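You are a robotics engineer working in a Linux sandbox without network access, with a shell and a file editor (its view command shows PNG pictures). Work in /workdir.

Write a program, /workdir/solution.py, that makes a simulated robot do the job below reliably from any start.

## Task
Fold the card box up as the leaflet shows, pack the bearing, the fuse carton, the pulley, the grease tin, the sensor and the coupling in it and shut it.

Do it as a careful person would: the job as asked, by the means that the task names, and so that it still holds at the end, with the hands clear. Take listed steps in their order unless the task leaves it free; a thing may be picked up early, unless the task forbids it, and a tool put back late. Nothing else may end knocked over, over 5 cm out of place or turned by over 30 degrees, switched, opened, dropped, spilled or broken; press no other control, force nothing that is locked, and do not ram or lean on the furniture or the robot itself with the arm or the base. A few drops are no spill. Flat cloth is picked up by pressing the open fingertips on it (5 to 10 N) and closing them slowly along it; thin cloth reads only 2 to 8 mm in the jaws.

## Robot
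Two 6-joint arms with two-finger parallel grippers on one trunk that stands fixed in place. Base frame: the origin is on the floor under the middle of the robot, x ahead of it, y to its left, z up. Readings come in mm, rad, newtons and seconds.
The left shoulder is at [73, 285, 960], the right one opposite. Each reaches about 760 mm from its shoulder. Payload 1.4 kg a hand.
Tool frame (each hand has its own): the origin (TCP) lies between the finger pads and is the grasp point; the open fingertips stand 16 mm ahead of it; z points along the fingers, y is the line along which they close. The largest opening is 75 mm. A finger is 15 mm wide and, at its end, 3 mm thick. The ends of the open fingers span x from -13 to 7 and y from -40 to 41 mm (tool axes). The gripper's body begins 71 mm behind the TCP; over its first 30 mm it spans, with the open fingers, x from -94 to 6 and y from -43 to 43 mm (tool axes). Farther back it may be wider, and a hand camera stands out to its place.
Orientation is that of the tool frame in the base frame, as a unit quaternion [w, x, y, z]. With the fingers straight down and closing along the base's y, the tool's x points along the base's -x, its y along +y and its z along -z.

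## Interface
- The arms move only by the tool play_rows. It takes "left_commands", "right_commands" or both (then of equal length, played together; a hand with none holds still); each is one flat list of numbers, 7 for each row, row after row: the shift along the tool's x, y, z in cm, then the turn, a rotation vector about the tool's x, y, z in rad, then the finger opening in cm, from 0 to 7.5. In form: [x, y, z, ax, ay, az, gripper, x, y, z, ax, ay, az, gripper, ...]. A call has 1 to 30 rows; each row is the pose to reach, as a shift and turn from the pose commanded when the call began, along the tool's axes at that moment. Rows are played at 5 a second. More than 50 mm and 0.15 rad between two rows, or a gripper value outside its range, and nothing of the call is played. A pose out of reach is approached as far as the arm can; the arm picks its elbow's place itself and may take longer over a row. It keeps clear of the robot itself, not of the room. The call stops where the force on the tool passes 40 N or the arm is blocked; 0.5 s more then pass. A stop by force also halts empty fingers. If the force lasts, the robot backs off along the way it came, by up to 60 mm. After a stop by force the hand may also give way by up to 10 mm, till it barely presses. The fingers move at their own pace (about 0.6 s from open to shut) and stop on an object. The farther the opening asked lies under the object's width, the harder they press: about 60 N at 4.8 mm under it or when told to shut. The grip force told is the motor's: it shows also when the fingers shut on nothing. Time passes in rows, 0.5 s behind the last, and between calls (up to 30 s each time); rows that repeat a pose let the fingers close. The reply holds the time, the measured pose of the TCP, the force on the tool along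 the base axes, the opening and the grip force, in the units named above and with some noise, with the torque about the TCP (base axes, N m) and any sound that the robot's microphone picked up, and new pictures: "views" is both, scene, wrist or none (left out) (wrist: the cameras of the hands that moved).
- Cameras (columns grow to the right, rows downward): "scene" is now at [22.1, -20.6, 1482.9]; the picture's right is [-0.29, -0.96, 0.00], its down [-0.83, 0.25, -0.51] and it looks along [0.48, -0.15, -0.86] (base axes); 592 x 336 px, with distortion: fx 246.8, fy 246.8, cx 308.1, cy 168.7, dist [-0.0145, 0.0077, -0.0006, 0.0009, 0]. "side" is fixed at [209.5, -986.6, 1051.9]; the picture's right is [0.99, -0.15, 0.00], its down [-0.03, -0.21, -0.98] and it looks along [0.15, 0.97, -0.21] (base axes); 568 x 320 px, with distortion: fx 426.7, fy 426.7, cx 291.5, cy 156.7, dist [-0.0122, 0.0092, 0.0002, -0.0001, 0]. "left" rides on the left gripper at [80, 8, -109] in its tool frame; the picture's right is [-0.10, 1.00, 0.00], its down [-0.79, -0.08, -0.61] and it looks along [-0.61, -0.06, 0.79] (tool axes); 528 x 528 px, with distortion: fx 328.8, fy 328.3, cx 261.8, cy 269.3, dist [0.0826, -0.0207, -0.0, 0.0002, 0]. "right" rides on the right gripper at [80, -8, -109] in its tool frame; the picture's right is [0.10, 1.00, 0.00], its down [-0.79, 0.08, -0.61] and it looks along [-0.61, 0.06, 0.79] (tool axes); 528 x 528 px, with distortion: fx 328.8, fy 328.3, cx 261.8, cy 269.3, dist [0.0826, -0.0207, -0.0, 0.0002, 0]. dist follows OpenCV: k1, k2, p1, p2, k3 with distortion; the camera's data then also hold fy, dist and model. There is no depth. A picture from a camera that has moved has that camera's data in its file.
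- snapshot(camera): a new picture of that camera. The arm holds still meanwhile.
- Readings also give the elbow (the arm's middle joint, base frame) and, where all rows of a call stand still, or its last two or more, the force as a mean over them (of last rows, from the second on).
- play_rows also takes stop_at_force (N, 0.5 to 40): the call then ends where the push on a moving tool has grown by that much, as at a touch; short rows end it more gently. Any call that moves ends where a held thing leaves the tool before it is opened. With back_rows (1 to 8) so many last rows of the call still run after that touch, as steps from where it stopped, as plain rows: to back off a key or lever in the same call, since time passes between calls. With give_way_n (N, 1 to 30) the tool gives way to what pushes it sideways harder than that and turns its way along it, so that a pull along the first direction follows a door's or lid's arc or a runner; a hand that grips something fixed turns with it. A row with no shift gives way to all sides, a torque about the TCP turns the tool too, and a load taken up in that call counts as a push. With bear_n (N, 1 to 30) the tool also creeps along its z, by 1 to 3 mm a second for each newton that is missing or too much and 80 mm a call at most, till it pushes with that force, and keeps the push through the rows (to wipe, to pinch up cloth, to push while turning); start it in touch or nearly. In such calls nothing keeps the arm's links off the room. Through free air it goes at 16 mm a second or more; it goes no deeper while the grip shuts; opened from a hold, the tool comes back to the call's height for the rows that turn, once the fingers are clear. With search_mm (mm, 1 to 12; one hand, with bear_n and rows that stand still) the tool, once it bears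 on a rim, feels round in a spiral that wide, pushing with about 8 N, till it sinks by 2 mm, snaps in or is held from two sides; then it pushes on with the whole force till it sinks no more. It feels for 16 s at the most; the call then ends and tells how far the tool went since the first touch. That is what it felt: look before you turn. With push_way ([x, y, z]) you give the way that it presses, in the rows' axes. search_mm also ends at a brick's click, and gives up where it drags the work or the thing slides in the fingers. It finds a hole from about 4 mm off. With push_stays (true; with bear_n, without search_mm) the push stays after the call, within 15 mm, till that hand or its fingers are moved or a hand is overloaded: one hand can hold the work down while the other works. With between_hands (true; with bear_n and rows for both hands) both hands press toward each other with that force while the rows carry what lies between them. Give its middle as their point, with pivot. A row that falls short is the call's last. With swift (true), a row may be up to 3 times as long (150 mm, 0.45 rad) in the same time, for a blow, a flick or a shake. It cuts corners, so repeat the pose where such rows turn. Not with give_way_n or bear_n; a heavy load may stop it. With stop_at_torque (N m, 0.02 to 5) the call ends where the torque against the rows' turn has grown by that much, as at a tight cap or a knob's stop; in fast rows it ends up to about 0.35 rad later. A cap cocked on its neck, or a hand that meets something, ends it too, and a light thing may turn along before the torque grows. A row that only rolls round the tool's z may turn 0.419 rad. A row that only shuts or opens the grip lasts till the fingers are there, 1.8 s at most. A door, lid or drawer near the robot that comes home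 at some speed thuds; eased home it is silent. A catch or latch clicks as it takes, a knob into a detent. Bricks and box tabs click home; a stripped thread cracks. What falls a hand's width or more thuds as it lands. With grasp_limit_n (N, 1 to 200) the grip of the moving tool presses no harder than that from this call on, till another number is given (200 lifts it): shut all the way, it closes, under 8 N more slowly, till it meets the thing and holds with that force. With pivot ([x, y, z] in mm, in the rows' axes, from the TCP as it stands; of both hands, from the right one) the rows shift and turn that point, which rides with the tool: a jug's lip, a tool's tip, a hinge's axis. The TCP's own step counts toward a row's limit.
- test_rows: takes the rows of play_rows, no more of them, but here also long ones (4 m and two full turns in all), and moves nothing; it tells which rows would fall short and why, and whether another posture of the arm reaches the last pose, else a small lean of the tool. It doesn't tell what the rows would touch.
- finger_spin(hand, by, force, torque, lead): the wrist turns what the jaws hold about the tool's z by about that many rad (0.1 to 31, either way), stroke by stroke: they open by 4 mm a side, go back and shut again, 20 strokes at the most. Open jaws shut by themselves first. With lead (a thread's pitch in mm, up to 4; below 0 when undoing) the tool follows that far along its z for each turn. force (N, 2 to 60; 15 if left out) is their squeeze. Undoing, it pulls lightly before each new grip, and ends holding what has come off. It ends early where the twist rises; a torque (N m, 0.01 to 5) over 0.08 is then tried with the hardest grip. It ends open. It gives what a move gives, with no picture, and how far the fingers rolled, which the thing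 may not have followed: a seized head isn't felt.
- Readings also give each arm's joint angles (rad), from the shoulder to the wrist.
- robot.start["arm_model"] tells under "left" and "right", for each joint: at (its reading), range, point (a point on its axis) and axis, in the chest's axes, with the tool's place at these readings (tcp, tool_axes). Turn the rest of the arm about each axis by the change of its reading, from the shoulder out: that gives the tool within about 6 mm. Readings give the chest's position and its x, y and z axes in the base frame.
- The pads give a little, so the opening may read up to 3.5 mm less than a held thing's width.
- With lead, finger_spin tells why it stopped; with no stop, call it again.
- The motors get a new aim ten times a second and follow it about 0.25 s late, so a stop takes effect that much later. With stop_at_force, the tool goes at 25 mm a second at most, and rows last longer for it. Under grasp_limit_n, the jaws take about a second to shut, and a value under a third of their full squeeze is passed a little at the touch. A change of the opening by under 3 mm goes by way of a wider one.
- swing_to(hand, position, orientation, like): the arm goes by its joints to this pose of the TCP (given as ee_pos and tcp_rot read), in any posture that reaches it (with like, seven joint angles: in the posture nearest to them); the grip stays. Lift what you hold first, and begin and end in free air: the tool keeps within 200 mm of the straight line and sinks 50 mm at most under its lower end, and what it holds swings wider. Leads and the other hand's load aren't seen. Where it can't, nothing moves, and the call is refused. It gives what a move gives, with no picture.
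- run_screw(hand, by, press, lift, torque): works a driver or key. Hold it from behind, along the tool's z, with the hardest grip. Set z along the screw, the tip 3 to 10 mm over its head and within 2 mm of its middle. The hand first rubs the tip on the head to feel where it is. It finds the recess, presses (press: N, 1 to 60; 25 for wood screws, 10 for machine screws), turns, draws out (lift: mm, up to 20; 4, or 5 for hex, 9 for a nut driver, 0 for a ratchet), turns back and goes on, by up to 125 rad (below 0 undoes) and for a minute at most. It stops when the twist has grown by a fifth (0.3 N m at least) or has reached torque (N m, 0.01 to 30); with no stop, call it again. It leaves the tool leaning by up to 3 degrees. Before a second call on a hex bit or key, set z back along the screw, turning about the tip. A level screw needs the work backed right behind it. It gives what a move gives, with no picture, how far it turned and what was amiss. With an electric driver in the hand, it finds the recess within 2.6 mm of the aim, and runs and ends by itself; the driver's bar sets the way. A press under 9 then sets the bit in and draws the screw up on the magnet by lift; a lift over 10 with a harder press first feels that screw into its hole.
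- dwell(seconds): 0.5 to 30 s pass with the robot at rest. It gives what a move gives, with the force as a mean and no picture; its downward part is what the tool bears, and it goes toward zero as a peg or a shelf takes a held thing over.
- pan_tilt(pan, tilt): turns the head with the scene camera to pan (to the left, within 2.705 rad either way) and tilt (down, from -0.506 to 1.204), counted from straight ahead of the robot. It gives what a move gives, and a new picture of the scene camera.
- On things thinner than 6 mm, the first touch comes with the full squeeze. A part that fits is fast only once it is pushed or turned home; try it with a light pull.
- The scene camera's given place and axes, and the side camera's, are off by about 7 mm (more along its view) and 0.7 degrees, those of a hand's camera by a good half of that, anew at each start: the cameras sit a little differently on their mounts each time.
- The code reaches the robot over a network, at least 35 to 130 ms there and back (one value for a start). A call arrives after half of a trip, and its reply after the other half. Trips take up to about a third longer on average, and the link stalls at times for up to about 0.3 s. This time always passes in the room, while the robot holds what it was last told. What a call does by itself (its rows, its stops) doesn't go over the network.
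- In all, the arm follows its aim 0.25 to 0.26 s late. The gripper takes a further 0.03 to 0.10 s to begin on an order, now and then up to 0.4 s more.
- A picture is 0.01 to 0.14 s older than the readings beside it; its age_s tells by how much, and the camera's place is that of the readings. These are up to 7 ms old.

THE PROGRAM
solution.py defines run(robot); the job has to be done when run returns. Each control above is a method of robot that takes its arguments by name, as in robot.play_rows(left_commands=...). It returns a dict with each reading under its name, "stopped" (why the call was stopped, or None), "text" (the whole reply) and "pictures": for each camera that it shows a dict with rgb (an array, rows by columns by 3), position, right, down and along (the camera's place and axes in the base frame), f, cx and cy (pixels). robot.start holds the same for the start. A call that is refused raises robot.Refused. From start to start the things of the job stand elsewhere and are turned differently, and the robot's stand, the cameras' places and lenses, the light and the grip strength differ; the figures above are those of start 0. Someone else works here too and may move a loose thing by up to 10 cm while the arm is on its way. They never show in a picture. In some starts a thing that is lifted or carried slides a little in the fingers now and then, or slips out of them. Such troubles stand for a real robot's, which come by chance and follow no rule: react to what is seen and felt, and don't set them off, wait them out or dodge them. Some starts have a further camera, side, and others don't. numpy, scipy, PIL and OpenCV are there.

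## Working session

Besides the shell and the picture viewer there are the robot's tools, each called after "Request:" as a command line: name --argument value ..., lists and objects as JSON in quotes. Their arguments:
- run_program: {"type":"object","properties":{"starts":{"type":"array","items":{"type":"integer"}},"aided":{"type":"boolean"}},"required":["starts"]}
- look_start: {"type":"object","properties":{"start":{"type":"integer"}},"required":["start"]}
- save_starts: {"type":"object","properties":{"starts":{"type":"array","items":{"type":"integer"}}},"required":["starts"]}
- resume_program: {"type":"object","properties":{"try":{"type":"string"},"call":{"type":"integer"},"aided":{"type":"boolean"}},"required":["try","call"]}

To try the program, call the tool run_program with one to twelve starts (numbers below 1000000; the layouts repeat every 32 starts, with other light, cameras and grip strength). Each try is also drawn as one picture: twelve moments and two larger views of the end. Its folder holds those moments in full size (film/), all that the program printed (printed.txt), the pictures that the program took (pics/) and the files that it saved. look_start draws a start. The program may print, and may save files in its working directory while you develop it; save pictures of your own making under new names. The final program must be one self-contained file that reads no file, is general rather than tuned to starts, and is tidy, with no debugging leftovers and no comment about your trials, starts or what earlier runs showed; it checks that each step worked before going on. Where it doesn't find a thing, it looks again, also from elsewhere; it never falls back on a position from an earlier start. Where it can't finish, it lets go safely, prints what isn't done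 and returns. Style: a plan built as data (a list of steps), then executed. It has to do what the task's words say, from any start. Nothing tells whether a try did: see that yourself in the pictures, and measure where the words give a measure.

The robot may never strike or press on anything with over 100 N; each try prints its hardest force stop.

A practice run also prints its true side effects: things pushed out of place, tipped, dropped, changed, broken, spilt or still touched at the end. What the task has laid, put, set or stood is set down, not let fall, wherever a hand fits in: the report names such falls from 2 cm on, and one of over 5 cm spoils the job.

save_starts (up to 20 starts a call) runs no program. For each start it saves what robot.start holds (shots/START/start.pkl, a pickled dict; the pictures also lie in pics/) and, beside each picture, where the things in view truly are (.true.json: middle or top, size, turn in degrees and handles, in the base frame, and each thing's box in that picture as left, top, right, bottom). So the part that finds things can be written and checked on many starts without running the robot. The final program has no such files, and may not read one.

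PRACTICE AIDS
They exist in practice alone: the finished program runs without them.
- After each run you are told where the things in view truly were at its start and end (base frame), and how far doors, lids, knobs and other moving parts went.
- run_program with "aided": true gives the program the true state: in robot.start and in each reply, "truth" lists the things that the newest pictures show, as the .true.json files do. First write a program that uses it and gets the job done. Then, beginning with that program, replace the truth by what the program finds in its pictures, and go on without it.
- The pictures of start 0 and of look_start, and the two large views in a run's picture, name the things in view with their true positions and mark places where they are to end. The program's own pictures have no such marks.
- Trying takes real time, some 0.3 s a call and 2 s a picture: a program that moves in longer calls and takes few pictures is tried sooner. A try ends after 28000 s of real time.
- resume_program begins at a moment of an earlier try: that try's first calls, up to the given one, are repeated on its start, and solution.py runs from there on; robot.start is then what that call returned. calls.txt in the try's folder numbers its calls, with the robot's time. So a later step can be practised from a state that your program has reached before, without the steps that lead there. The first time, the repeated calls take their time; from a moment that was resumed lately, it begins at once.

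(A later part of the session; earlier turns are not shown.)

```bash
cd /workdir; cat src/j_pack.py src/k_plan.py
```

```text
# ---------------------------------------------------------------------------------------------
# Packing
# ---------------------------------------------------------------------------------------------
GRASP_HEIGHT = 5.   # of the fingertips over what the part stands on
PUT_PLAY = 7        # mm by which the fingers open to leave a part in the box
Grasp = namedtuple('Grasp', 'hand side tilt')


def raised(way, height, grip, pace=14.):
    return way._replace(p=way.p + height * EZ, grip=grip, pace=pace)


class Packer:
    def __init__(self, cell, lookout, folder):
        self.cell, self.world, self.lookout, self.folder = cell, cell.world, lookout, folder
        self.home = None    # where the tray stood before it was slid

    def others(self, name):
        """Spheres of all the other parts, in the base frame."""
        return np.vstack([NOTHING, *(placed(part_balls(other), seen.foot, rz(seen.yaw)) for other, seen in self.cell.parts().items() if other != name)])

    def best(self, name, grasp, feet, yaws, cost, play):
        """The roomiest of many poses of a part (base frame) for a grasp with some play in the fingers: its price and waypoint."""
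        cell, arm, others = self.cell, self.cell.arms[grasp.hand], self.others(name)
        R = rz(yaws + grasp.side) @ DOWN @ ry(grasp.tilt)
        tip = feet + (GRASP_HEIGHT + 5 * abs(sin(grasp.tilt))) * EZ + R[..., 2] * [7, 7, 0]
        way = Way(*cell.to_box(tip, R), min(PARTS[name][grasp.side % 180 == 0] + play, 75), pace=14)
        q, _, strain = cell.solve(grasp.hand, [way, raised(way, 30, 0), raised(way, 65, 0)])
        good = np.flatnonzero(np.isfinite(strain))
        good = good[np.argsort(cost[good] + strain[good])[:150]]
        if not len(good):
            return np.inf, None
        balls, part = arm.body(q[:, good], way.grip), placed(part_balls(name), feet[good], rz(yaws[good]))
        room = np.min([gap(balls[0], others), gap(part, others) + 4 + 99 * (play > PUT_PLAY), cell.room(balls, 2 * len(FINGER)).min(0), cell.card_room(balls, {}, ['base']).min(0)], 0)
        total = np.where(room > -1, cost[good] + strain[good] + np.square(np.maximum(10 - room, 0) / 6), np.inf)
        return total.min(), pick(way, good[total.argmin()])

    def slots(self, name, anywhere=False):
        """Poses for a part in the box (base frame), and what each costs."""
        part = PARTS[name]
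        x, y = (range(-60, 61, 10), range(-40, 51, 10)) if anywhere else (part.slot[0] + vec(0, -4, 4), part.slot[1] + vec(0, -5, 5))
        x, y, yaw = grid(x, y, range(0, 360, 15 if part.length == part.width else 90 if anywhere else 10))
        half = np.abs(rim(part.length, part.width) @ inv(rz(yaw))).max(1)
        fits = (abs(x) + half[:, 0] < 82) & (y + half[:, 1] < 68) & (y - half[:, 1] > -55)
        cost = np.hypot(x - part.slot[0], y - part.slot[1]) / 20 + 2 * abs(sin(yaw)) * (part.length != part.width)
        return self.cell.to_base(vec(x, y, CARD)[fits], rz(0))[0], yaw[fits] + self.world.pose[2], cost[fits]

    def distance(self, hand, feet):
        return np.linalg.norm((feet - self.world.kin[hand].foot)[..., :2], axis=-1)

    def spare_places(self, name, hand):
        """Poses for a part on the tray or the table, within easy reach of a hand."""
        x, y, yaw = grid(range(320, 521, 25), range(-420, 150, 25), range(0, 360, 30))
        feet, tray = np.array([self.lookout.set_down(foot) for foot in vec(x, y, 0)]), self.cell.blocks['tray']
        balls = placed(part_balls(name), feet, rz(yaw))
        inside = -np.max(balls[..., :3] @ tray[:-1, :3].T - tray[:-1, 3], (1, 2))
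        free = ((inside > 30) | (prism_gap(balls, tray) > 20)) & (gap(balls, self.others(name)) > 22) & (self.card_gap(balls) > 45)
        return feet[free], yaw[free], np.maximum(self.distance(hand, feet[free]) - 440, 0) / 80 + (inside[free] < 0) / 2

    def card_gap(self, balls):
        Rb, tb = self.world.box()
        return card_gap(placed(balls, -tb @ Rb, Rb.T), self.world.angles())

    def plan(self, name, seen, places):
        """The best grasp to take a part from where it lies to one of some poses: price, grasp and the two waypoints."""
        disc = PARTS[name].length == PARTS[name].width
        turns, best = seen.yaw + np.arange(0, 360, 10 if disc else 360), (np.inf,)
        for tilt, hand, side in product((0, -10, 10, -20, 20, -28, -35, -42), HANDS[::-1], (0,) if disc else (0, 180, 90, 270)):
            grasp, price = Grasp(hand, side, tilt), abs(tilt) / 30 + (side % 180) / 120
            if price + .2 < best[0]:
                first, take = min((self.best(name, grasp, seen.foot + 0 * col(turns), turns, 0 * turns + toll, play)
                                   for play, toll in ((30, 0), (14, .8))), key=lambda option: option[0])
                if price + first < best[0]:
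                    second, put = self.best(name, grasp, *places, PUT_PLAY)
                    best = min(best, (price + first + second, grasp, take, put), key=lambda plan: plan[0])
        return best

    def effort(self, hand):
        """How hard it is for a hand to fill the empty slots, where the box lies."""
        far = sum(self.distance(hand, seen.foot) > 600 for seen in self.cell.lying.values())
        return 1 + .5 * far + max(min(self.best(name, Grasp(hand, 0, tilt), *self.slots(name), PUT_PLAY)[0] + abs(tilt) / 30 for tilt in (0, -20))
                                  for name in PARTS if name not in self.cell.packed)

    def pack(self, name):
        """Take a part to its slot; one that lies too far off for that is first set down nearer."""
        cell = self.cell
        if name not in cell.lying:
            self.lookout.search(name)
        _, hand = self.folder.station(lambda: min((self.effort(hand), hand) for hand in HANDS), 3.2)
        seen = cell.lying.pop(name)
        others = [partial(self.spare_places, name, hand), partial(self.slots, name, True)][::1 if self.distance(hand, seen.foot) > 500 else -1]
        for _ in range(3):
            plans = (self.plan(name, seen, places()) for places in (partial(self.slots, name), *others))
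            _, grasp, take, put = next((plan for plan in plans if plan[0] < 4), (0, None, None, None))
            if not grasp:
                self.lookout.record(name, seen, laid=True)
                return name in cell.packed or self.draw_tray()
            cell.park(OTHER[grasp.hand])
            cell.reach(grasp.hand, raised(take, 50, take.grip))
            planned, seen = seen, self.lookout.sight(grasp.hand, name, seen)
            if np.linalg.norm(seen.foot - planned.foot) < 8 and abs(sin(seen.yaw - planned.yaw)) < .2:
                twist = rz((seen.yaw - planned.yaw + 90) % 180 - 90)
                take = take._replace(p=take.p + (seen.foot - planned.foot) @ self.world.box()[0], R=twist @ take.R)
                return self.transfer(name, grasp.hand, take, put)
        raise Moved(f'the {name} does not lie still')

    def tray_corners(self):
        tray = self.lookout.tray
        return tray.foot + rim(*TRAY_SIZE) @ rz(tray.yaw).T + TRAY_RIM / 2 * EZ

    def crowding(self):
        """How far the tray reaches into the room for folding. A blank needs more if it must be turned, or slid in from the left."""
        _, y, yaw = self.world.pose
        slid = (free_edges({}) @ rz(yaw).T)[:, 1].min() + 160 if y > 215 else np.inf
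        return self.tray_corners()[:, 1].max() - min(25 if abs(yaw + 90) < 55 else -150, slid)

    def tray_aside(self):
        return not self.lookout.tray or self.crowding() < 0

    def tray_home(self):
        return self.home is None or np.linalg.norm(self.lookout.tray.foot - self.home) < 20

    def tray_free(self, shifts):
        """Whether the tray would pass the box on each of some shifts."""
        corners = self.tray_corners()
        outline = np.vstack(np.linspace(corners, np.roll(corners, 1, 0), 14))
        return np.min([self.card_gap(placed(np.c_[outline, 0 * outline[:, 0]], share * shifts, np.eye(3))) for share in (.3, .6, 1)], 0) > 15

    def draw_tray(self, aside=False):
        """Slide the tray so that its farthest parts come within reach, and if asked, out of the box's way."""
        shifts = vec(*grid(range(-130, 1, 10), range(-195, 91, 15)), 0)
        feet = np.array([self.lookout.tray.foot, *(seen.foot for seen in self.cell.lying.values())]) + shifts[:, None]
        far = np.maximum(np.min([self.distance(hand, feet) for hand in HANDS], 0).max(1) - 570, 0)
        crowding = aside * np.maximum(self.crowding() + shifts[:, 1] + 70, 0)
        cost = np.where(self.tray_free(shifts), np.linalg.norm(shifts, axis=1) + 3 * far + 2 * crowding, np.inf)
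        if np.linalg.norm(shifts[cost.argmin()]) < 15 or np.isinf(cost.min()):
            raise Trouble('no hand can take it')
        self.home = self.lookout.tray.foot if self.home is None else self.home
        self.slide_tray(shifts[cost.argmin()])

    def put_tray_back(self):
        shift = self.home - self.lookout.tray.foot
        self.cell.blocks["tray's way"] = prism(np.vstack([self.tray_corners(), self.tray_corners() + shift]), 2, TABLE + TRAY_RIM)
        try:
            self.folder.station(lambda: (0 if self.tray_free(shift) else np.inf,))
        finally:
            del self.cell.blocks["tray's way"]
        self.slide_tray(shift)

    def slide_tray(self, shift):
        """Pinch the middle of one of the tray's rims and slide the tray over the table."""
        cell, tray, (Rb, _) = self.cell, self.lookout.tray, self.world.box()
        edge, flip, tilt = grid(range(4), (1, -1), (0, -15, 15, -28, 28))
        out = rz(tray.yaw + 90 * edge) @ EX
        p = tray.foot + out * col(TRAY_SIZE[edge.astype(int) % 2] / 2 - 2) + col(TRAY_FLOOR + 1.5 + 5 * abs(sin(tilt))) * EZ
        pinch = Way(*cell.to_box(p, aim(-EZ, col(flip) * np.cross(EZ, out)) @ ry(tilt)), 0., -EZ, pace=8)
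        slid = pinch._replace(p=pinch.p + shift @ Rb)
        options = []
        for hand in HANDS:
            q, _, strain = cell.solve(hand, [raised(way, height, 36.) for way in (pinch, slid) for height in (0, 50)])
            balls = cell.arms[hand].body(q, 36.)
            free = np.minimum(cell.room(balls, 2 * len(FINGER)), cell.card_room(balls)).min(0) > 6
            price = np.where(free, strain + abs(tilt) / 30 - 2 * abs(out @ unit(shift)), np.inf)
            options.append((price.min(), hand, price.argmin()))
        price, hand, i = min(options)
        if np.isinf(price):
            raise NoWay('no hand can slide the tray')
        pinch, slid, arm = pick(pinch, i), pick(slid, i), cell.arms[hand]
        cell.park(OTHER[hand])
        cell.reach(hand, raised(pinch, 50, 36.))
        cell.settle(hand)
        cell.move({hand: [raised(pinch, 10, 36.)._replace(force=NO_FORCE), *(raised(pinch, 0, grip, 3) for grip in (36., 24., 16., 10., 6., 0., 0., 0.))]})
        before, held = arm.pose[0], arm.width > 1
        self.note('rim', hand, pinch)
        if held:
            pull = slid._replace(force=slid.force + 3 * unit(shift) @ Rb)
            cell.move({hand: [pinch._replace(force=pull.force), pull]})
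            cell.move({hand: [pull._replace(p=pull.p + (shift - arm.pose[0] + before) @ Rb * [1, 1, 0])]})
            self.note('tray', hand, slid)
        moved, here = (arm.pose[0] - before) * [held, held, 0], Way(*cell.at(hand), 0.)
        self.lookout.tray = tray._replace(foot=tray.foot + moved)
        cell.lying.update({name: seen._replace(foot=seen.foot + moved) for name, seen in cell.lying.items()})
        cell.move({hand: [here, *[raised(here, 2, 30.)] * 2, raised(here, 55, 30.)]})

    def transfer(self, name, hand, take, put):
        cell, arm = self.cell, self.cell.arms[hand]

        def check(moment):
            if arm.width < 12:
                raise Trouble(f'the {name} {moment}')

        cell.move({hand: [raised(take, 50, take.grip), raised(take, 14, take.grip)]})
        cell.settle(hand)
        cell.move({hand: [raised(take, 0, take.grip, 5)]})
        cell.move({hand: [raised(take, 0, 0.)] * 5}, grasp_limit_n=30)
        self.note('took', hand, take)
        check('was missed')
        cell.load = hand
        cell.move({hand: [raised(take, 8, 0., 5), raised(take, 40, 0.)]})
        check('slipped out as it was lifted')
        cell.travel(hand, cell.joints(hand, raised(put, 65, 0.)), 0., part_balls(name))
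        check('slipped out on the way')
        into_box = (abs(put.p[:2]) < 90).all()
        if into_box:
            self.lookout.glance(hand)
        cell.move({hand: [raised(put, 65, 0.), raised(put, 26, 0.)]})
        cell.settle(hand)
        cell.move({hand: [raised(put, 12, 0., 7), *[raised(put, -4, 0., 4)] * 2]})
        self.note('put', hand, put)
        cell.load = None
        opened = max(put.grip, arm.width + 8)
        cell.move({hand: [*[raised(put, -2, opened)] * 2, raised(put, 25, opened, 8), raised(put, 65, opened), raised(put, 90, 75.)]}, grasp_limit_n=200)
        foot = cell.to_base(put.p - put.R[:, 2] * [7, 7, 0], put.R)[0]
        self.lookout.record(name, self.lookout.sight(hand, name, Sighting(0, self.lookout.set_down(foot), 0)), laid=True)

    def note(self, *what):
        pass


# ---------------------------------------------------------------------------------------------
# The plan. A step tells what to do, how to see that it is done, which folds it changes, and at
# which distances ahead and turns of the box the arms can do it; then how often to try it, whether
# the job needs it, and whether it stays done once it has been seen done.
# ---------------------------------------------------------------------------------------------
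MISHAPS = (Trouble, ValueError, IndexError)     # the last two come of a choice among no candidates
Step = namedtuple('Step', 'what action done folds homes tries needed stays', defaults=((), (), 5, True, True))


def build_plan(cell, lookout, folder, packer):
    def past(least, *folds):
        return lambda: sum(cell.world.angles()[fold] for fold in folds) > least

    def both(first, second):
        return lambda: first() and second()

    sides = {'side_r': 'right', 'side_l': 'left'}
    ears = {'ear_br': 'back right', 'ear_fr': 'front right', 'ear_fl': 'front left', 'ear_bl': 'back left'}
    for_sides, for_ears = [(400, -90), (420, -100), (380, -75)], [(400, -95), (385, -105), (420, -90)]
    for_front, for_parts = [(440, -108), (455, -100), (440, -80)], [(385, -10), (385, -35), (400, 15)]
    for_lid, rolled = [(410, 20), (435, 15), (400, -35)], ['front', 'top', 'inner']
    return [
        Step('draw the tray aside', partial(packer.draw_tray, aside=True), packer.tray_aside, tries=2, needed=False),
        *(step for side, name in sides.items() for step in (
            Step(f'lift the {name} side', partial(folder.pry, side), past(13, side), [side], for_sides, 7),
            Step(f'raise the {name} side', partial(folder.push, side), past(76, side), carried_by(side), for_sides))),
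        *(Step(f'fold the {name} ear in', partial(folder.twist, ear), past(70, ear), [ear], for_ears) for ear, name in ears.items()),
        Step('crease the front wall', folder.tip_forward, past(12, 'front'), ['front', 'top'], for_front),
        Step('raise the front wall', folder.curl, both(past(26, 'front'), past(35, 'top', 'inner')), rolled, for_front),
        *(Step(f'set the {name} side upright', partial(folder.straighten, side), past(82.5, side), [side], tries=1, needed=False) for side, name in sides.items()),
        Step('crease the wall top anew', folder.curl, lambda: folder.buckled < 2 or bool(cell.world.locked), rolled, for_front, 3, needed=False, stays=False),
        Step('roll the front wall over the ears', folder.roll, both(past(80, 'front'), past(165, 'top', 'inner')), rolled, for_front, 7),
        Step('raise the back wall', folder.raise_back, past(28, 'back'), ['back', 'lid'], [(445, -50), (450, -30), (420, -120)]),
        Step('bend the right wing', partial(folder.wring, 'wing_r'), past(84, 'wing_r'), ['wing_r', 'back'], [(490, 52), (475, 60), (490, 165)]),
        Step('bend the left wing', partial(folder.wring, 'wing_l'), past(84, 'wing_l'), ['wing_l', 'back'], [(475, 125), (455, 140)]),
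        Step('bend the tuck', folder.bend_tuck, past(52, 'tuck'), ['tuck', 'back'], [(440, 15), (410, 10), (460, 25)]),
        *(Step(f'pack the {name}', partial(packer.pack, name), partial(cell.packed.__contains__, name), (), for_parts, 7, stays=False) for name in PARTS),
        Step('see all the parts in the box', lookout.count, lambda: lookout.counted == len(PARTS), tries=2, needed=False, stays=False),
        Step('put the tray back', packer.put_tray_back, packer.tray_home, homes=for_lid, needed=False, stays=False),
        Step('shut the lid', folder.shut, both(past(78, 'back'), past(160, 'back', 'lid')), ['back', 'lid', 'tuck'], for_lid, 6),
        Step('press the lid home', folder.press_lid, both(lambda: folder.pressed, past(171, 'back', 'lid')), ['back', 'lid'], tries=3)]


def patiently(look, folder, tries=3):
    """Take a look; if that goes wrong, bring the hands clear and begin it again."""
    for _ in range(tries - 1):
        try:
            return look()
        except MISHAPS as trouble:
            print(f'looking: {trouble}')
            folder.withdraw()
    look()


def execute(todo, cell, lookout, folder):
    """Work on the first step that is not done, and look at the outcome, till all are done.

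    Steps that stay done are struck off the list; a part that turns out to be missing is packed anew."""
    tries, last = Counter(), None
    while True:
        ahead = list(dropwhile(lambda step: step.done() or not step.needed and tries[step.what] >= step.tries, todo))
        todo[:] = [step for step in todo if step in ahead or not step.stays]
        if not ahead:
            return
        step = ahead[0]
        if tries[step.what] >= step.tries:
            raise Trouble(f'could not {step.what}')
        folder.homes, folder.tried, cell.heard, last = step.homes, folder.tried if step is last else [], '', step
        try:
            step.action()
            folder.let_go()
            tries[step.what] += 1
        except MISHAPS as trouble:
            print(f'{step.what}: {trouble}')
            if isinstance(trouble, (Slid, Moved)):
                folder.tried = folder.tried[:-1]
            tries[step.what] += .3 if isinstance(trouble, (Slid, Moved)) else 1
            folder.withdraw()
        patiently(partial(lookout.survey, step.folds), folder)


def run(robot):
    cell = Cell(robot)
    lookout = Lookout(cell)
    folder = Folder(cell, lookout)
    todo = build_plan(cell, lookout, folder, Packer(cell, lookout, folder))
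    try:
        for look in (lookout.get_bearings, lookout.calibrate, lookout.survey):
            patiently(look, folder)
        execute(todo, cell, lookout, folder)
    except MISHAPS as trouble:
        print(f'Stopped: {trouble}.')
        with suppress(*MISHAPS):
            folder.withdraw()
            cell.park(*HANDS)
    undone = [step.what for step in todo if not step.done()]
    print('Not done: ' + ', '.join(undone) if undone else 'The box is folded, packed and shut.')
```

```bash
cd /workdir; sed -n 250,556p src/i_fold.py
```

```text
                        cell.move({hand: [Way(p + out, R, grip, pace=12)]}, grasp_limit_n=200)
                        break
        self.holder = cell.load = None

    def on_base(self, weight):
        return partial(self.presses, weight)

    def begin(self, *strokes):
        """Make ready for the first of some strokes that can be made, sliding the box elsewhere if need be; tells which one."""
        def judge():
            for i, stroke in enumerate(strokes):
                best = self.choose(stroke)
                if np.isfinite(best[0]):
                    return best[0] + i / 3, i, *best[1:]
            return np.inf,

        price, *chosen = self.station(judge)
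        if np.isinf(price):
            raise NoWay('the arms cannot do it where the box lies')
        i, hand, choice, hold = chosen
        self.engage(hand, choice, hold, strokes[i].ways[0])
        return i

    def engage(self, hand, choice, hold, first):
        """Take the hold, and bring the working hand to its first waypoint."""
        self.hand, self.choice, self.shift = hand, choice, np.zeros(3)
        self.tried.append((hand, pick(first, choice).R))
        if hold:
            self.hold(OTHER[hand], hold)
        else:
            self.let_go()
            self.cell.park(OTHER[hand])
        self.cell.reach(hand, pick(first, choice))
        self.cell.settle(hand)
        self.lookout.glance(hand)

    def station(self, judge, fair=2.6):
        """What a judge makes of a step where the box lies. If it goes much better elsewhere, the box is slid there instead."""
        world, here, verdict = self.world, self.world.pose, judge()
        if verdict[0] < fair or not self.homes:
            return verdict
        walls = [wall for wall in ('front', 'side_r', 'side_l') if world.angles()[wall] > 70]
        poses, room, distance, before = self.cell.slides(walls)
        off = np.min([np.hypot((poses[:, 0] - x) / 25, np.degrees(wrap(np.radians(poses[:, 2] - yaw))) / 10 * bool(walls)) for x, yaw in self.homes], 0)
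        prices = off / 2 + distance / 600 + abs(poses[:, 1] - 90) / 250 + np.maximum(35 - room, 0) / 20
        best, found = (verdict[0] - .8, None), 0
        for _ in range(40):
            i = prices.argmin()
            if not np.isfinite(prices[i]) or found >= 4:
                break
            world.pose = poses[i]
            price = judge()[0]
            best, found = min(best, (price + prices[i] / 3, i), key=lambda option: option[0]), found + np.isfinite(price) * (1 + (price < fair))
            prices[(abs(poses - poses[i]) < (20, 35, 10)).all(1)] = np.inf
        world.pose = here
        if best[1] is None:
            if np.isfinite(verdict[0]):
                return verdict
            raise Trouble('there is no place for the box where the arms can do it')
        path = [best[1]]
        while before[path[0]] >= 0:
            path.insert(0, before[path[0]])
        path = np.vstack([here, poses[path[1:] or path]])
        path[:, 2] = np.unwrap(path[:, 2], period=360)
        path[1:-1] = (path[:-2] + path[1:-1] + path[2:]) / 3
        try:
            self.carry(path[1:], walls) if walls else self.drag(path[1:])
        except NoWay:
            if np.isfinite(verdict[0]):
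                return verdict
            raise
        raise Slid('the box had to be slid to a better place')

    def work(self, *ways):
        plan = {self.hand: [pick(way._replace(p=way.p + self.shift), self.choice) for way in ways]}
        if self.holder:
            plan[self.holder] = [self.braced(self.holding, way) for way in plan[self.hand]]
        self.cell.move(plan)
        if self.holder and self.cell.at(self.holder)[0][2] < self.holding.p[2] - 20:
            raise Trouble('the holding hand has slipped off')

    def error(self, way):
        """How far the working fingertips are from a waypoint."""
        return self.cell.at(self.hand)[0] - pick(way, self.choice).p - self.shift

    def pry(self, fold, radius=49.2, squeeze=12):
        """Lift a side that lies flat: a finger's pad presses on its free edge, turns with it, and takes it up by friction.

        The first lift leaves a gap under the edge, which gives the second a surer hold."""
        edge = Edge(fold, self.world.angles(), radius, (0, -20, 20), 16)
        out, along, leans = edge.crease.out, edge.crease.along, [7, 11, 9, 13]

        def way(angle, beyond, height, up=0., push=0., pace=8.):
            return edge.way(angle, beyond, height, up * EZ - push * out, pace, leans[0] - angle)

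        def in_line(hand):
            cost, press, touching = self.presses(20, hand)
            return cost + abs(press.p @ along) / 30, press, touching

        def layout(end):
            return ([way(0, 8, 7, pace=12), way(0, 8, 0, pace=2.3), way(0, 8, 0, -2), way(0, 8, 0, -5)],
                    [way(0, 0, 0, up, push, 4) for up, push in ((-5, 2), (-5, squeeze + 2), (-5, squeeze + 2), (-3, squeeze))]
                    + [way(angle, 0, 0, np.interp(angle, (0, 9), (.3, 2)), squeeze) for angle in end * np.linspace(0, 1, 10) ** 1.25],
                    [way(16, 0, 0, 0, 3), way(5, 3, 0), way(0, 14, 6), above])

        above, ends = way(0, 10, 30, pace=20), [22, 30][int(self.world.angles()[fold] > 5):]
        self.begin(Stroke(edge.cost, sum(layout(30), [above]), [*carried_by(fold), 'base'], in_line))
        while ends and leans:
            down, lift, leave = layout(ends[0])
            self.work(*down)
            self.feel_table(down[-1])
            self.work(*lift)
            borne = self.cell.arms[self.hand].borne
            self.note(f'pry {borne:.2f} lean {leans[0]}', lift[-1])
            if borne > .5:
                self.cell.wait(4)
                self.work(*leave)
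                self.world.assume(**{fold: ends.pop(0) - 10})
                continue
            self.work(*(way(0, beyond, 20 + radius / 2, pace=20) for beyond in (-35, 15)), above)
            if borne > .15:
                return self.world.assume(**{fold: 25})
            self.lookout.glance(self.hand)
            del leans[0]

    def feel_table(self, way):
        """Lower the stroke till the fingertips bear on the table, and take the height found for its level."""
        for _ in range(4):
            self.note('table', way)
            error = self.error(way)[2]
            if error > -2.2:
                break
            self.shift[2] += error - 1
            self.work(way, way)
        self.shift[2] += error + 1

    def reached(self, fold, force):
        """The angle to which the working fingers, as they stand and bend, have pushed a panel."""
        (p, R), angles = self.cell.at(self.hand), self.world.angles()
        angle = (Crease(fold, angles).angle(p) + 90) % 360 - 90
        for _ in range(8):
            angle += overlap(finger_balls(p - FLEX * force, R, self.cell.arms[self.hand].grip), fold, {**angles, fold: angle})
        return angle

    def push(self, fold, end=150, radius=38):
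        """Push a side round its crease from behind with the shut fingertips, far enough for it to stay upright."""
        angles = self.world.angles()
        crease, start, settled = Crease(fold, angles), angles[fold], .59 * end
        place, lean, swing, roll = grid((0, -30, 30), (25, 35, 45), (-55, -30, 0, 30, 55), range(0, 360, 45))
        R, first = leaning(rz(swing) @ crease.out, lean, rz(roll) @ crease.out), max(start - 14, 6)

        def way(angle, share, pace=9.):
            ahead = crease.way(angle + 90)
            p = crease.at(angle, radius, place) - ahead * col(CARD / 2 + extent(R, ahead))
            if angle > 70:
                p -= ahead * col(np.maximum(0, overlap(finger_balls(p, R, 0), fold, {**angles, fold: angle})))
            p[:, 2] = np.maximum(p[:, 2], 4 + extent(R, -EZ))
            return Way(p, R, 0., ahead * share * moment(fold) / radius, {fold: max(angle, start)}, pace)

        arc = [way(a, np.clip((a - start + 5) / 20, 0, 1), 12) for a in np.linspace(first, end - 7, 2 + int((end - first) / 16))]
        entry = arc[0]._replace(p=arc[0].p + 28 * crease.out, force=NO_FORCE, pace=15)
        leave = [way(a, share, 20)._replace(folds={fold: max(a, settled)}) for a, share in zip(np.linspace(end, settled - 22, 5)[1:], (.6, .3, 0, 0))]
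        leave.append(leave[-1]._replace(p=leave[-1].p + 40 * EZ + 10 * crease.out))
        shank = (crease.at(end, radius, place) - way(end, 1).p) @ crease.way(end + 90) - extent(R, crease.way(end + 90))
        cost = abs(place) / 100 + .3 * (roll % 180 != 90) + shank / 8 + abs(lean - 35) / 40 + abs(swing) / 80
        self.begin(Stroke(cost, [entry._replace(p=entry.p + 40 * EZ), entry, *arc, way(end, 1), *leave], [fold], self.on_base(20)))
        self.work(entry, *arc)
        aimed = end - 7
        for _ in range(7):
            short = end - self.reached(fold, arc[-1].force)
            if short < 1.5 or aimed > end + 40:
                break
            aimed += np.clip(.7 * short, 3, 9)
            self.work(way(aimed, 1))
        self.cell.wait(8)
        self.note(f'reached {self.reached(fold, arc[-1].force):.1f}', way(aimed, 1))
        self.work(*leave)
        self.world.assume(**{fold: settled}, **dict.fromkeys(carried_by(fold)[1:], -14))

    def level(self, way):
        """Go to a waypoint, and shift the stroke up or down till the fingertips are at its height."""
        for _ in range(4):
            self.work(way)
            miss = self.error(way)[2] + self.shift[2]
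            if abs(miss) < 1.8:
                break
            self.shift[2] -= np.clip(miss, -8, 8)

    def tip_forward(self, end=42):
        """Hold a side near its front end and tip the box forward, so that the table folds the front wall up."""
        (cost, pinch, touching), (_, upright, _) = (self.pinches(['side_r', 'side_l'], None, 18, (-42, -30, -15), upright) for upright in (False, True))
        pivot = vec(0, -76.5, 0)

        def way(angle, weight):
            return Way(pivot + (upright.p - pivot) @ rx(angle).T, rx(angle) @ upright.R, 0., -weight * EZ, None if angle else {}, 8)

        entry = [pinch._replace(p=pinch.p + height * EZ, grip=30., force=NO_FORCE, pace=12) for height in (65, 0)]
        over = [way(angle, 5) for angle in np.linspace(0, end, 6)]
        back = [way(end * .6, 2), way(end * .3, 2), way(0, 2)]
        leave = [back[-1]._replace(p=back[-1].p + height * EZ, grip=30., force=NO_FORCE, folds={'front': 26}, pace=12) for height in (0, 65)]
        self.begin(Stroke(cost, [*entry, *over, *leave], touching))
        self.work(*entry, *[pinch._replace(force=NO_FORCE)] * 3)
        self.note('pinched', pinch)
        self.work(*over[:3])
        self.note('tipping', over[2])
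        self.work(*over[3:])
        self.cell.wait(6)
        self.note('tipped', over[-1])
        self.work(*back, *leave)
        self.world.assume(front=.5 * end, top=0, inner=0)

    def curl(self, away=36, low=5, wait=10):
        """Raise the front wall by its flap, pinch the flap, and carry it back down so that the wall top is creased.

        A flap that has been bent over already is pinched as it stands."""
        angles = self.world.angles()
        edge = Edge('front', angles, 101.2, (0, -15, 15), 45)
        crease, start = edge.crease, angles['front'] + angles['top'] / 2

        def pinch(angle, lean, grip, push, up=3., pace=9.):
            p = crease.at(angle, 49.2, edge.place) + col(up + 5 * abs(sin(edge.tilt))) * crease.way(90 - lean)
            return Way(p, edge.axes(lean), grip, push * crease.way(angle + 90), {'front': angle, 'top': 90 - lean - angle, 'inner': 0}, pace)

        entry = [edge.way(start, 9, height, NO_FORCE, 12) for height in (25, -10)]
        rise = edge.lift(start, 76, 5, 10)
        around, grasp = pinch(80, 8, 14., 1.5), pinch(82, 6, 0., 2)
        carry = [pinch(*row) for row in ((86, -12, 0., 2), (70, -20, 0., -2), (45, -away * .7, 0., -5), (22, -away * .9, 0., -7), (low, -away, 0., -8))]
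        back = [pinch(25, -away * .9, 0., -3), pinch(38, -away * .7, 0., 0)]
        leave = [pinch(36, -20, 26., 0), pinch(36, -20, 26., 0, 70, 15)]
        if self.buckled:
            rise, carry = [], carry[2:]
            *entry, around, grasp = (pinch(angles['front'], -24, grip, 0, up) for grip, up in ((64., 65), (64., 20), (40., 2), (0., 2)))
        self.begin(Stroke(edge.cost, [*entry, *rise, around, *carry, *back, *leave], FRONT, self.on_base(20)))
        self.work(*entry, *rise)
        self.level(around)
        self.note('around', around)
        self.work(grasp, grasp)
        self.note('grasp', grasp)
        self.shift[2] = 0
        for w in carry:
            self.work(w)
            self.note('curl', w)
        self.cell.call('dwell', seconds=wait)
        for ways in back, leave:
            self.work(*ways)
            self.note('curl', ways[-1])
        self.world.assume(front=44, top=52, inner=25 if self.buckled else 0)
        self.buckled = 0

    def roll(self):
        """Push the flap over the ears and down with one finger, while the other finger backs the front wall."""
        angles = self.world.angles()
        edge = Edge('front', angles, 0, (0, -12, 12), 45)
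        crease, start, bent = edge.crease, angles['front'], angles['top'] + angles['inner']

        def on_flap(front, total, radius):
            hinge = crease.at(front, 49.2, edge.place) + 6.8 * crease.way(front + min(total, 88))
            return hinge + radius * crease.way(front + total) - CARD / 2 * crease.way(front + total + 90)

        def folds(front, total):
            return {'front': max(front, start), 'top': min(total, 88), 'inner': max(total - 88, 0)}

        def pushing(front, total, force):
            tip = on_flap(front, total, 30) - 3 * crease.way(front + total + 90) - 54 * crease.way(156)
            return edge.pad(tip, 24, 54., vec(0, *force), folds(front, total))

        def rolling(front, total, height, force):
            back = crease.at(front, height, edge.place) - CARD / 2 * crease.way(front + 90)
            _, y, z = (on_flap(front, total, 32) - back)[0]
            return edge.pad(back, np.degrees(np.arctan2(z, y)), np.hypot(y, z), vec(0, *force), folds(front, total), 6.)

        def backing(front, force, off=0):
            back = crease.at(front, 40, edge.place) - CARD / 2 * crease.way(front + 90) - off * EY
            return edge.pad(back, 32, 70., force * EY, folds(front, bent))

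        def squeezing(lean, gap, grip, height=17, down=0.):
            p = crease.at(90, height, edge.place) + (gap - CARD) / 2 * EY
            return Way(p, edge.axes(lean), grip, vec(0, 2, -down), folds(90, 180), 6.)

        def go(way):
            self.work(way)
            self.note('roll', way)
            if self.error(way)[2] > 16 or self.cell.arms[self.hand].width > way.grip + 9:
                self.buckled += 1
                raise Trouble('the flap does not go down')

        rise = [backing(start, 0, 22), backing(start, 0), backing(70, 1.5), backing(86, 2.5)] if bent > 85 else [
            pushing(start - 8, bent, (0, 0)), pushing(start, bent, (0, 0)), pushing(62, bent + 5, (1, -.5)),
            pushing(76, bent + 12, (2, -1.5)), pushing(86, max(bent + 15, 66), (2, -4))]
        above = rise[0]._replace(p=rise[0].p + 50 * EZ, pace=15)
        over = [rolling(*row) for row in ((88, 85, 35, (2, -6)), (89, 105, 29, (2, -8)), (89, 125, 24, (2, -7)), (90, 145, 20, (2, -4)))]
        rock = [squeezing(-8, 24, 24.), squeezing(-22, 14, 24.), squeezing(0, 10, 24.), squeezing(0, 10, 24., 65)._replace(force=NO_FORCE, pace=15)]
        self.begin(Stroke(edge.cost, [above, *rise, *over, *rock], FRONT, self.on_base(18)))
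        for way in (*rise, *over, rock[0]):
            go(way)
        self.cell.heard = ''
        for lean in (-8, -14, -20, -26, 0, -14, -22):
            self.work(squeezing(lean, 14, 3., down=4))
            self.note(f"rock {lean}", rock[0])
            if 'click' in self.cell.heard:
                break
        self.buckled = 0 if 'click' in self.cell.heard else 2
        opened = max(24, self.cell.arms[self.hand].width + 10)
        self.work(*(way._replace(force=NO_FORCE, grip=opened) for way in (squeezing(lean, 14, opened), *rock[2:])))
        self.world.assume(**ROLLED if 'click' in self.cell.heard else dict(front=55, top=70, inner=30))

    def raise_back(self, tip=13):
```

```bash
cd /workdir; cat src/h_look.py src/e_things.py
```

```text
# ---------------------------------------------------------------------------------------------
# Looking
# ---------------------------------------------------------------------------------------------
CAMERA = vec(80, 0, -109)   # a hand camera's place, tool frame
GAZE = 12.7                 # degrees from the fingers to the middle of the part of its picture that the hand leaves free


class Moved(Trouble):
    """Something is not where it was seen last."""


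class Lookout:
    def __init__(self, cell):
        self.cell, self.world = cell, cell.world
        self.tray = self.leaflet = None
        self.laid = set()   # the parts that have been laid into the box
        self.counted = 0    # the parts that were seen together in the box

    def picture(self, camera):
        """A picture taken with the camera at rest."""
        arm = self.cell.arms.get(camera)
        for _ in range(3):
            before = arm and arm.q
            data = self.cell.call('snapshot', camera=camera)['pictures'][camera]
            if not arm or arm.lag(before, arm.q - before) < 1:
                break
            self.cell.wait(.5)
        return Picture(camera, data, self.cell.arms)

    def viewpoints(self, hand, targets):
        """Places from which a hand's camera looks at one of some points (box frame): joint angles, camera place and tool axes."""
        cell, arm = self.cell, self.cell.arms[hand]
        which, azimuth, slope, roll = grid(range(len(targets)), range(0, 360, 30), (8, 28, 48), range(0, 360, 30))
        ray = -vec(cos(azimuth) * sin(slope), sin(azimuth) * sin(slope), cos(slope))
        R, eye = aim(ray, rz(roll) @ EX) @ ry(GAZE), np.array(targets)[which.astype(int)] - 275 * ray
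        q, margin = arm.joints(*cell.to_base(eye + R @ (TIP - CAMERA), R))
        good = self.world.random.permutation(np.flatnonzero(margin > .15))[:130]
        balls = arm.body(q[good], 75)
        good = good[np.min([cell.room(balls), cell.card_room(balls), gap(balls, cell.arms[OTHER[hand]].body()) - 15], 0) > 35]
        return q[good], eye[good], R[good]

    def insight(self, eye, R):
        """How the edges that a hand's camera would see shift with the box's place and folds."""
        angles = self.world.angles()
        edges = contours(eye, angles)
        x, y, z = ((edges.p - eye) @ R @ ry(-GAZE)).T
        gain = edges.across * col((abs(x) < .3 * z) * (abs(y) < .65 * z) * 200 / np.maximum(z, 200) / (1 + edges.on_card))
        return np.c_[gain[:, :2], np.cross(edges.p, gain)[:, 2], fold_slopes(edges, gain, angles)]

    def go_and_look(self, hand, choices):
        """A picture from the first of some joint angles that the hand can get to."""
        for q in choices[:4]:
            try:
                self.cell.travel(hand, q, 75.)
                return [self.picture(hand)]
            except Trouble:
                continue
        return []

    def inspect(self, hand, folds):
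        """A picture from where a hand's camera tells most about the box's place and some folds."""
        angles, state = self.world.angles(), slice(PLACE.start, ANGLE.stop)
        targets = [vec(0, 0, 25), *(on_panel(fold, angles, *np.mean(PANELS[fold][3], 0)) for fold in folds[:2])]
        q, eye, R = self.viewpoints(hand, targets)
        known, wanted = np.linalg.inv(self.world.P[state, state]), [0, 1, 2, *(3 + FOLDS.index(fold) for fold in 2 * list(folds))]
        doubts = [np.log(np.diag(np.linalg.inv(known + J.T @ J / 4))[wanted]).sum() for J in map(self.insight, eye[:50], R)]
        return self.go_and_look(hand, q[np.argsort(doubts + np.abs(q[:50] - self.cell.arms[hand].goal).max(1) / 2)])

    def find_box(self, pic):
        """Fit the box to a picture of the head camera, searching the table for it if need be."""
        world, x, P = self.world, self.world.x.copy(), self.world.P.copy()
        best = (*world.fit(pic), world.x, world.P)
        if best[0] < 60 or best[1] < .72:
            lids = [dict(back=back, lid=lid) for back, lid in ((40, 15), (55, 30), (65, 50), (90, 50)) if world.angles(x)['back'] > 20]
            options = []
            for lid in ({}, *lids):
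                world.x, world.P = x.copy(), P
                world.assume(**lid)
                options.append((world.locate(pic, np.arange(-180, 180, 4.)) / (1.1 if lid else 1), world.x, lid))
            _, world.x, lid = max(options, key=lambda option: option[0])
            world.doubt(10, .7, **dict.fromkeys(lid, 8))
            world.locate(pic, world.pose[2] + np.arange(-6, 7, 2.))
            best = max(best, (*world.fit(pic), world.x, world.P), key=lambda fit: fit[0] * (fit[1] - .4))
        count, share, world.x, world.P = best
        return count >= 60 and share > .55

    def overview(self):
        """A picture of the head camera, with the arms out of the way, to which the box has been fitted."""
        for _ in range(3):
            self.cell.park(*HANDS)
            scene = self.picture('scene')
            if self.find_box(scene):
                return scene
            self.cell.wait(3)
        raise Trouble('the box is not to be seen on the table')

    def set_down(self, point):
        """The point of the box's base, the tray or the table that lies under a point."""
        foot = vec(*point[:2], TABLE)
        if (abs(self.cell.to_box(foot, rz(0))[0][:2]) < (90, 76)).all():
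            return foot + CARD * EZ
        return foot + TRAY_FLOOR * EZ * (not self.tray or (abs((foot - self.tray.foot) @ rz(self.tray.yaw))[:2] < TRAY_SIZE / 2).all())

    def record(self, name, seen, laid=False):
        """Note a part as packed if it was laid into the box and is still there, and else as lying about."""
        cell, foot = self.cell, self.cell.to_box(seen.foot, rz(0))[0]
        cell.lying.pop(name, None)
        cell.packed.pop(name, None)
        if (laid or name in self.laid) and (abs(foot[:2]) < (78, 62)).all():
            self.laid.add(name)
            cell.packed[name] = Sighting(seen.score, foot, seen.yaw - self.world.pose[2])
        else:
            cell.lying[name] = seen

    def spot(self, pic, name, near, reach):
        """A sighting of a part within reach of a place; None if there is none, or if it looks more like another part."""
        seen = find_part(self.world, pic, name, near, reach)
        if seen.score > .25 and reach > 30:
            seen = find_part(self.world, pic, name, self.set_down(seen.foot), 15)
        rivals = (find_part(self.world, pic, other, seen.foot, 6).score for other in PARTS if other != name)
        return seen if seen.score > .85 or seen.score > .4 and seen.score > max(rivals) else None

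    def sight(self, hand, name, last):
        """Where a hand that hovers over a part sees it."""
        pic = self.picture(hand)
        seen = self.spot(pic, name, last.foot, 25) or self.spot(pic, name, last.foot, 130)
        if not seen:
            raise Moved(f'the {name} is not where it should be')
        return seen

    def search(self, name):
        """Look over the table with the hands for a part that the head does not see."""
        cell = self.cell
        for place in [cell.world.box()[1], *(vec(x, y, TABLE) for y in (-150, -350, 50, 250, -520) for x in (480, 280))]:
            hand = HANDS[int(place[1] < 150)]
            q, _, R = self.viewpoints(hand, [cell.to_box(place, rz(0))[0]])
            for pic in self.go_and_look(hand, q[np.argsort(R[:, 2, 2])]):
                cell.park(hand)
                if seen := self.spot(pic, name, self.set_down(place), 190):
                    return self.record(name, seen)
        raise Trouble(f'the {name} is not to be found')

    def count(self):
        """Look into the box, and strike off the packed parts that neither hand sees there."""
        cell, missing = self.cell, dict(self.cell.packed)
        for hand in HANDS[::-1]:
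            q, eye, _ = self.viewpoints(hand, [vec(0, 5, 10)])
            for pic in self.go_and_look(hand, q[np.argsort(-eye[:, 2])]):
                cell.park(hand)
                for name in list(missing):
                    if seen := self.spot(pic, name, cell.parts()[name].foot, 25):
                        self.record(name, seen)
                        del missing[name]
            if not missing:
                break
        for name in missing:
            del cell.packed[name]
        self.counted = len(cell.packed)

    def take_stock(self, scene):
        """Find the leaflet, the parts outside the box, and the tray."""
        cell, leaflet = self.cell, find_leaflet(self.world, scene, self.leaflet)
        if leaflet.score > (.75 * self.leaflet.score if self.leaflet else .25):
            self.leaflet, cell.blocks['leaflet'] = leaflet, leaflet_block(leaflet)
        for name in PARTS:
            if name not in cell.packed:
                last = cell.lying.get(name)
                seen = last and self.spot(scene, name, last.foot, 15) or self.spot(scene, name, vec(450, -100, TABLE + TRAY_FLOOR), 520)
                if seen:
                    self.record(name, seen)
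        if self.tray or cell.lying:
            tray = find_tray(self.world, scene, self.tray.foot if self.tray else np.median([seen.foot for seen in cell.lying.values()], 0))
            if tray.score > .5 or not self.tray:
                self.tray = tray
            cell.blocks['tray'] = prism(self.tray.foot + rim(*TRAY_SIZE) @ rz(self.tray.yaw).T, 2, TABLE + TRAY_RIM, self.tray.yaw)

    def get_bearings(self):
        """Find everything on the table, before anything is touched."""
        cell, world = self.cell, self.world
        cell.park(*HANDS)
        cell.call('pan_tilt', pan=0., tilt=1.05)
        world.pose = 400, 100, -90
        self.take_stock(self.overview())

    def calibrate(self, count=9):
        """Learn each arm's true geometry from its views of the flat blank, in postures that differ as much as they can."""
        cell, world = self.cell, self.world
        for hand in HANDS:
            q, eye, R = map(np.concatenate, zip(*(self.viewpoints(hand, [vec(x, y, 0) for x in (-90, 90)]) for y in (-110, 20, 190))))
            q = q[[np.abs(self.insight(*view)[:, :2]).sum() > 45 for view in zip(eye, R)]]
            stops = [q[np.abs(q - np.median(q, 0)).sum(1).argmin()]]
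            while len(stops) < count:
                stops.append(q[cdist(q * [2, 2, 2, 1.5, 1.5, 1], np.array(stops) * [2, 2, 2, 1.5, 1.5, 1]).min(1).argmax()])
            pictures = []
            while stops:
                stops.sort(key=lambda stop: np.abs(stop - cell.arms[hand].goal).max())
                pictures += self.go_and_look(hand, [stops.pop(0)])
            cell.park(hand)
            world.fit_fingers(pictures)
            for pic in pictures:
                self.learn(pic)
        world.fit(self.picture('scene'))
        world.forget(RIG, np.full(RIG.stop, 1e-6))

    def learn(self, pic):
        """Fit a picture; if it does not fit, try again as though the box had been moved, or else leave it out."""
        world, x, P = self.world, self.world.x.copy(), self.world.P.copy()
        for shift in (0, 45):
            if shift:
                world.forget(PLACE, [shift, shift, .15])
            count, share = world.fit(pic)
            if count > 25 and share > .8:
                return True
            world.x, world.P = x.copy(), P.copy()
        return False

    def survey(self, folds=()):
        """Measure the box's place and folds from the head and from both hands; some folds may have changed by much."""
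        world = self.world
        doubt = lambda shift, spread=2.5: world.doubt(shift, spread, **dict.fromkeys(folds, 7))
        doubt(10, .7)
        before, pictures = world.pose, [self.overview()]
        self.take_stock(pictures[0])
        if not folds and (abs(world.pose - before) < 4).all() and not world.misfits(pictures):
            return
        if 'lid' in folds:
            world.match_lid(pictures)
        for fold in folds[:2]:
            world.scan(pictures, fold)
        doubt(4)
        for hand in HANDS:
            pictures += self.inspect(hand, folds)
            self.cell.park(hand)
            world.fit(pictures[-1])
        if 'lid' in folds:
            world.match_lid(pictures)
        for suspects in (folds, ()):
            folds = [fold for fold in FOLDS if fold in (*suspects, *world.misfits(pictures))]
            for fold in folds:
                world.scan(pictures, fold)
            if folds:
                doubt(3)
                for pic in pictures[::-1]:
                    world.fit(pic)
        if not world.locked and all(abs(world.angles()[fold] - ROLLED[fold]) < 13 for fold in ('front', 'top', 'inner')):
            world.assume(**ROLLED)
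            world.locked = list(ROLLED)

    def glance(self, hand):
        """Check from a hand that hovers over the box that it is still in its place, and measure that place anew."""
        world, before = self.world, self.world.pose
        for camera in (hand, 'scene'):
            x = world.x.copy()
            world.doubt(3, 1)
            count, share = world.fit(self.picture(camera))
            if count > 20 and share > .7 and (abs(world.pose - before) < (10, 10, 4)).all():
                return
            world.x = x
        if count > 20:
            raise Moved('the box is not where it was')


# ---------------------------------------------------------------------------------------------
# The parts, their tray and the leaflet. A part is found by matching a drawing of it: layers of
# length, width, lower and upper height and colour, which are round where length and width agree.
# ---------------------------------------------------------------------------------------------
STEEL, RED, YELLOW, BLACK = (.8, .8, .8), (.95, .4, .27), (1.05, .85, .14), (.22, .22, .23)
GREEN, ORANGE, BLUE = (.27, .75, .36), (1.2, .62, .25), (.16, .36, .72)
Part = namedtuple('Part', 'length width height slot layers')
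PARTS = {
    'bearing': Part(42, 42, 16, (-52, 37), [(42, 42, 0, 16, STEEL), (33, 33, 16, 16, RED), (24.5, 24.5, 16, 16, STEEL)]),
    'fuse carton': Part(52, 34, 18, (-53, -22), [(52, 34, 0, 18, YELLOW)]),
    'pulley': Part(38, 38, 20, (0, 42), [(38, 38, 0, 13, BLACK), (22, 22, 13, 20, BLACK)]),
    'grease tin': Part(44, 44, 19, (52, 36), [(43, 43, 0, 13, STEEL), (44, 44, 13, 19, GREEN), (20, 20, 19, 19, (.65, .95, .7))]),
    'sensor': Part(62, 28, 18, (48, -25), [(46, 28, 0, 18, ORANGE)]),     # with room for its nose at either end
    'coupling': Part(30, 30, 22, (-5, -14), [(30, 30, 0, 9, BLUE), (29, 29, 9, 13, (.45, .15, .2)), (30, 30, 13, 22, BLUE)]),
}
TRAY_SIZE, TRAY_FLOOR, TRAY_RIM = vec(210, 270), 4., 12.
LEAFLET_SLOPE = 62.
FOREIGN = .36   # a patch whose tint is this far from any of a part's belongs to something else
Sighting = namedtuple('Sighting', 'score foot yaw')


def rim(length, width):
    """The outline of a disc or a rectangle about the origin, anticlockwise."""
    if length == width:
        return length / 2 * vec(cos(np.arange(0, 360, 15)), sin(np.arange(0, 360, 15)), 0)
    return np.array([[1, 1, 0], [-1, 1, 0], [-1, -1, 0], [1, -1, 0]]) * vec(length, width, 0) / 2


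def paint(canvas, points, pitch, colour):
    """Fill the hull of some points, given about the middle of a canvas."""
    hull = cv2.convexHull(np.float32(points[:, 1::-1] / pitch + (len(canvas) - 1) / 2))
    return cv2.fillConvexPoly(canvas, np.int32(hull * 16), colour, shift=4)


def correlate(image, template):
    return cv2.matchTemplate(np.float32(image), np.float32(template), cv2.TM_CCORR)


def tints(rgb, darkness):
    """Colours without their brightness, and with a weight for darkness."""
    red, green, blue = np.moveaxis(rgb, -1, 0)
    grey = (red + green + blue) / 3
    return vec((red - blue) / (grey + .15), .7 * (2 * green - red - blue) / (grey + .15), darkness * np.clip(2.2 - 4 * grey, 0, 1))


def find_part(world, pic, name, near, reach):
    """The best match for a part within reach of a place, on the level of that place."""
    part, pitch, eye = PARTS[name], 1.2 if pic.camera in HANDS else 2.5, world.camera(pic)[1] - near
    n, darkness = int(44 / pitch), .6 * (name == 'pulley')
    steps = np.arange(-int(reach / pitch) - n, int(reach / pitch) + n + 1) * pitch
    uv = world.ground(pic, near[0] + steps, near[1] + steps, near[2] - TABLE + part.height)
    rgb, shown = sample(np.float32(pic.rgb), uv), sample(np.float32(1 - pic.hidden), uv) > .99
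    if shown.sum() < 50:
        return Sighting(0., near, 0.)
    ground = np.median(rgb[shown], 0)
    own = unit(np.array([tints(np.array(colour), .6) - tints(ground, .6) for *_, colour in part.layers if colour != STEEL]))
    stray = tints(rgb, .6) - tints(ground, .6)
    foreign = dot(stray, stray) - np.square(np.maximum(stray @ own.T, 0)).max(-1) > FOREIGN ** 2
    foreign = cv2.dilate(cv2.morphologyEx(np.uint8(foreign), cv2.MORPH_OPEN, np.ones((int(9 / pitch),) * 2)), np.ones((3, 3))) > 0
    views, best = [(tints(rgb, darkness) - tints(ground, darkness)) * col(used) for used in (shown, shown & ~foreign)], Sighting(0., near, 0.)
    for yaw in [0.] if part.length == part.width else np.arange(0, 180, 4.):
        drawing, mask = np.float32(ground + np.zeros((6 * n + 3, 6 * n + 3, 3))), np.zeros((2 * n + 1, 2 * n + 1), np.uint8)
        for length, width, low, high, colour in part.layers:
            rays = np.vstack([rim(length, width) @ rz(yaw).T + z * EZ for z in (low, high)]) - eye
            points = eye + rays * (part.height - eye[2]) / rays[:, 2:]
            paint(drawing, points, pitch / 3, colour)
            paint(mask, points, pitch, 1)
        drawing = cv2.GaussianBlur(drawing, (0, 0), 3.3 * np.linalg.norm(eye) / pic.K[0, 0] / pitch)[1::3, 1::3]
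        mask = cv2.dilate(mask, cv2.getStructuringElement(cv2.MORPH_ELLIPSE, (2 * int(6 / pitch) + 1,) * 2))
        drawing = (tints(drawing, darkness) - tints(ground, darkness)) * col(mask)
        matches = [2 * correlate(seen, drawing) - correlate(dot(seen, seen), mask) for seen in views]
        _, score, _, at = cv2.minMaxLoc(np.maximum(*matches) / np.square(drawing).sum())
        if score > best.score:
            best = Sighting(score, near + vec(steps[at[1] + n], steps[at[0] + n], 0), yaw)
    return best


def find_tray(world, pic, near):
    """The tray, by the step from its grey-blue to the lighter table."""
    steps, best = np.arange(-330, 331, 5.), Sighting(-np.inf, near, 0.)
    uv = world.ground(pic, near[0] + steps, near[1] + steps, TRAY_RIM / 2)
    rgb, shown = sample(np.float32(pic.rgb), uv) + .01, sample(np.float32(1 - pic.hidden), uv)
    blue = np.clip(12 * np.log(rgb[..., 2] / rgb[..., 0]), -.5, 1) + np.clip(4 * (np.median(rgb[shown > .5]) - rgb.mean(2)), 0, .7)
    for yaw in np.arange(0, 180, 2.):
        inner, tray, outer = (paint(np.zeros((81, 81), np.float32), rim(*TRAY_SIZE + 2 * grown) @ rz(yaw).T, 5, 1) for grown in (-22, -2, 16))
        _, score, _, at = cv2.minMaxLoc(correlate((blue - .6) * shown, 2 * tray - inner - outer) / (tray - inner).sum())
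        if score > best.score:
            best = Sighting(score, vec(near[0] + steps[at[1] + 40], near[1] + steps[at[0] + 40], TABLE), yaw)
    return best


def find_leaflet(world, pic, last):
    """The standing leaflet, by the pattern of its brown drawings; near where it was last seen, if anywhere."""
    drawings = [(x, y, 34, 22) for x in (-150, -50, 50, 150) for y in (148, 228)] + [(x, 53, 40, 34) for x in (-100, 100)] * 3
    x, y = np.transpose([(x + k * a * w, y + k * b * h) for k in (.6, 1.5) for x, y, w, h in drawings for a, b in ((1, 0), (-1, 0), (0, 1), (0, -1))])
    spots, weights = vec(x, y * cos(LEAFLET_SLOPE) - 93, y * sin(LEAFLET_SLOPE)), np.repeat([1, -1], len(x) // 2) / (len(x) / 2)
    (R, eye), best = world.camera(pic), last or Sighting(0., vec(650, 0, TABLE), -90.)
    for spans in ((100, 100, 20) if last else (280, 880, 40), (20, 20, 5)):
        x, y, yaw = grid(*(middle + np.arange(-span, span + 1, min(span / 4, step)) for middle, span, step in zip((*best.foot[:2], best.yaw), spans, (20, 20, 10))))
        points = spots @ inv(rz(yaw)) + vec(x, y, TABLE)[:, None]
        scores = sample(np.float32(pic.card * (1 - pic.hidden)), pic.pixels((points - eye) @ R)) @ weights
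        i = scores.argmax()
        best = Sighting(scores[i], vec(x[i], y[i], TABLE), yaw[i])
    return best


def leaflet_block(seen):
    """Planes round the leaflet and its foot."""
    face = rz(seen.yaw) @ vec(0, -sin(LEAFLET_SLOPE), cos(LEAFLET_SLOPE))
    return np.vstack([prism(seen.foot + rim(420, 193) @ rz(seen.yaw).T, 16, TABLE + 285, seen.yaw), [*face, face @ seen.foot + 105]])


def prism(points, grown, top, yaw=0.):
    """Planes round the hull of some points on the table, and one above them."""
    around = yaw + np.arange(0, 360, 15)
    normals = vec(cos(around), sin(around), 0)
    return np.vstack([np.c_[normals, (points @ normals.T).max(0) + grown], [0, 0, 1, top]])


def prism_gap(balls, planes):
    return ((planes[:, :3] @ inv(balls[..., :3]) - planes[:, 3:]).max(-2) - balls[..., 3]).min(-1)


def part_balls(name):
    """A part as spheres, about the middle of its foot."""
    length, width, height, *_ = PARTS[name]
    if length == width:
        around = np.arange(0, 360, 45)
        return vec(*(length - height) / 2 * np.array([cos(around), sin(around)]), height / 2, height / 2)
    x, y = grid(np.linspace(-1, 1, 4) * (length - height * .8) / 2, np.linspace(-1, 1, 3) * (width - height * .8) / 2)
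    return vec(x, y, height / 2, height / 2)
```

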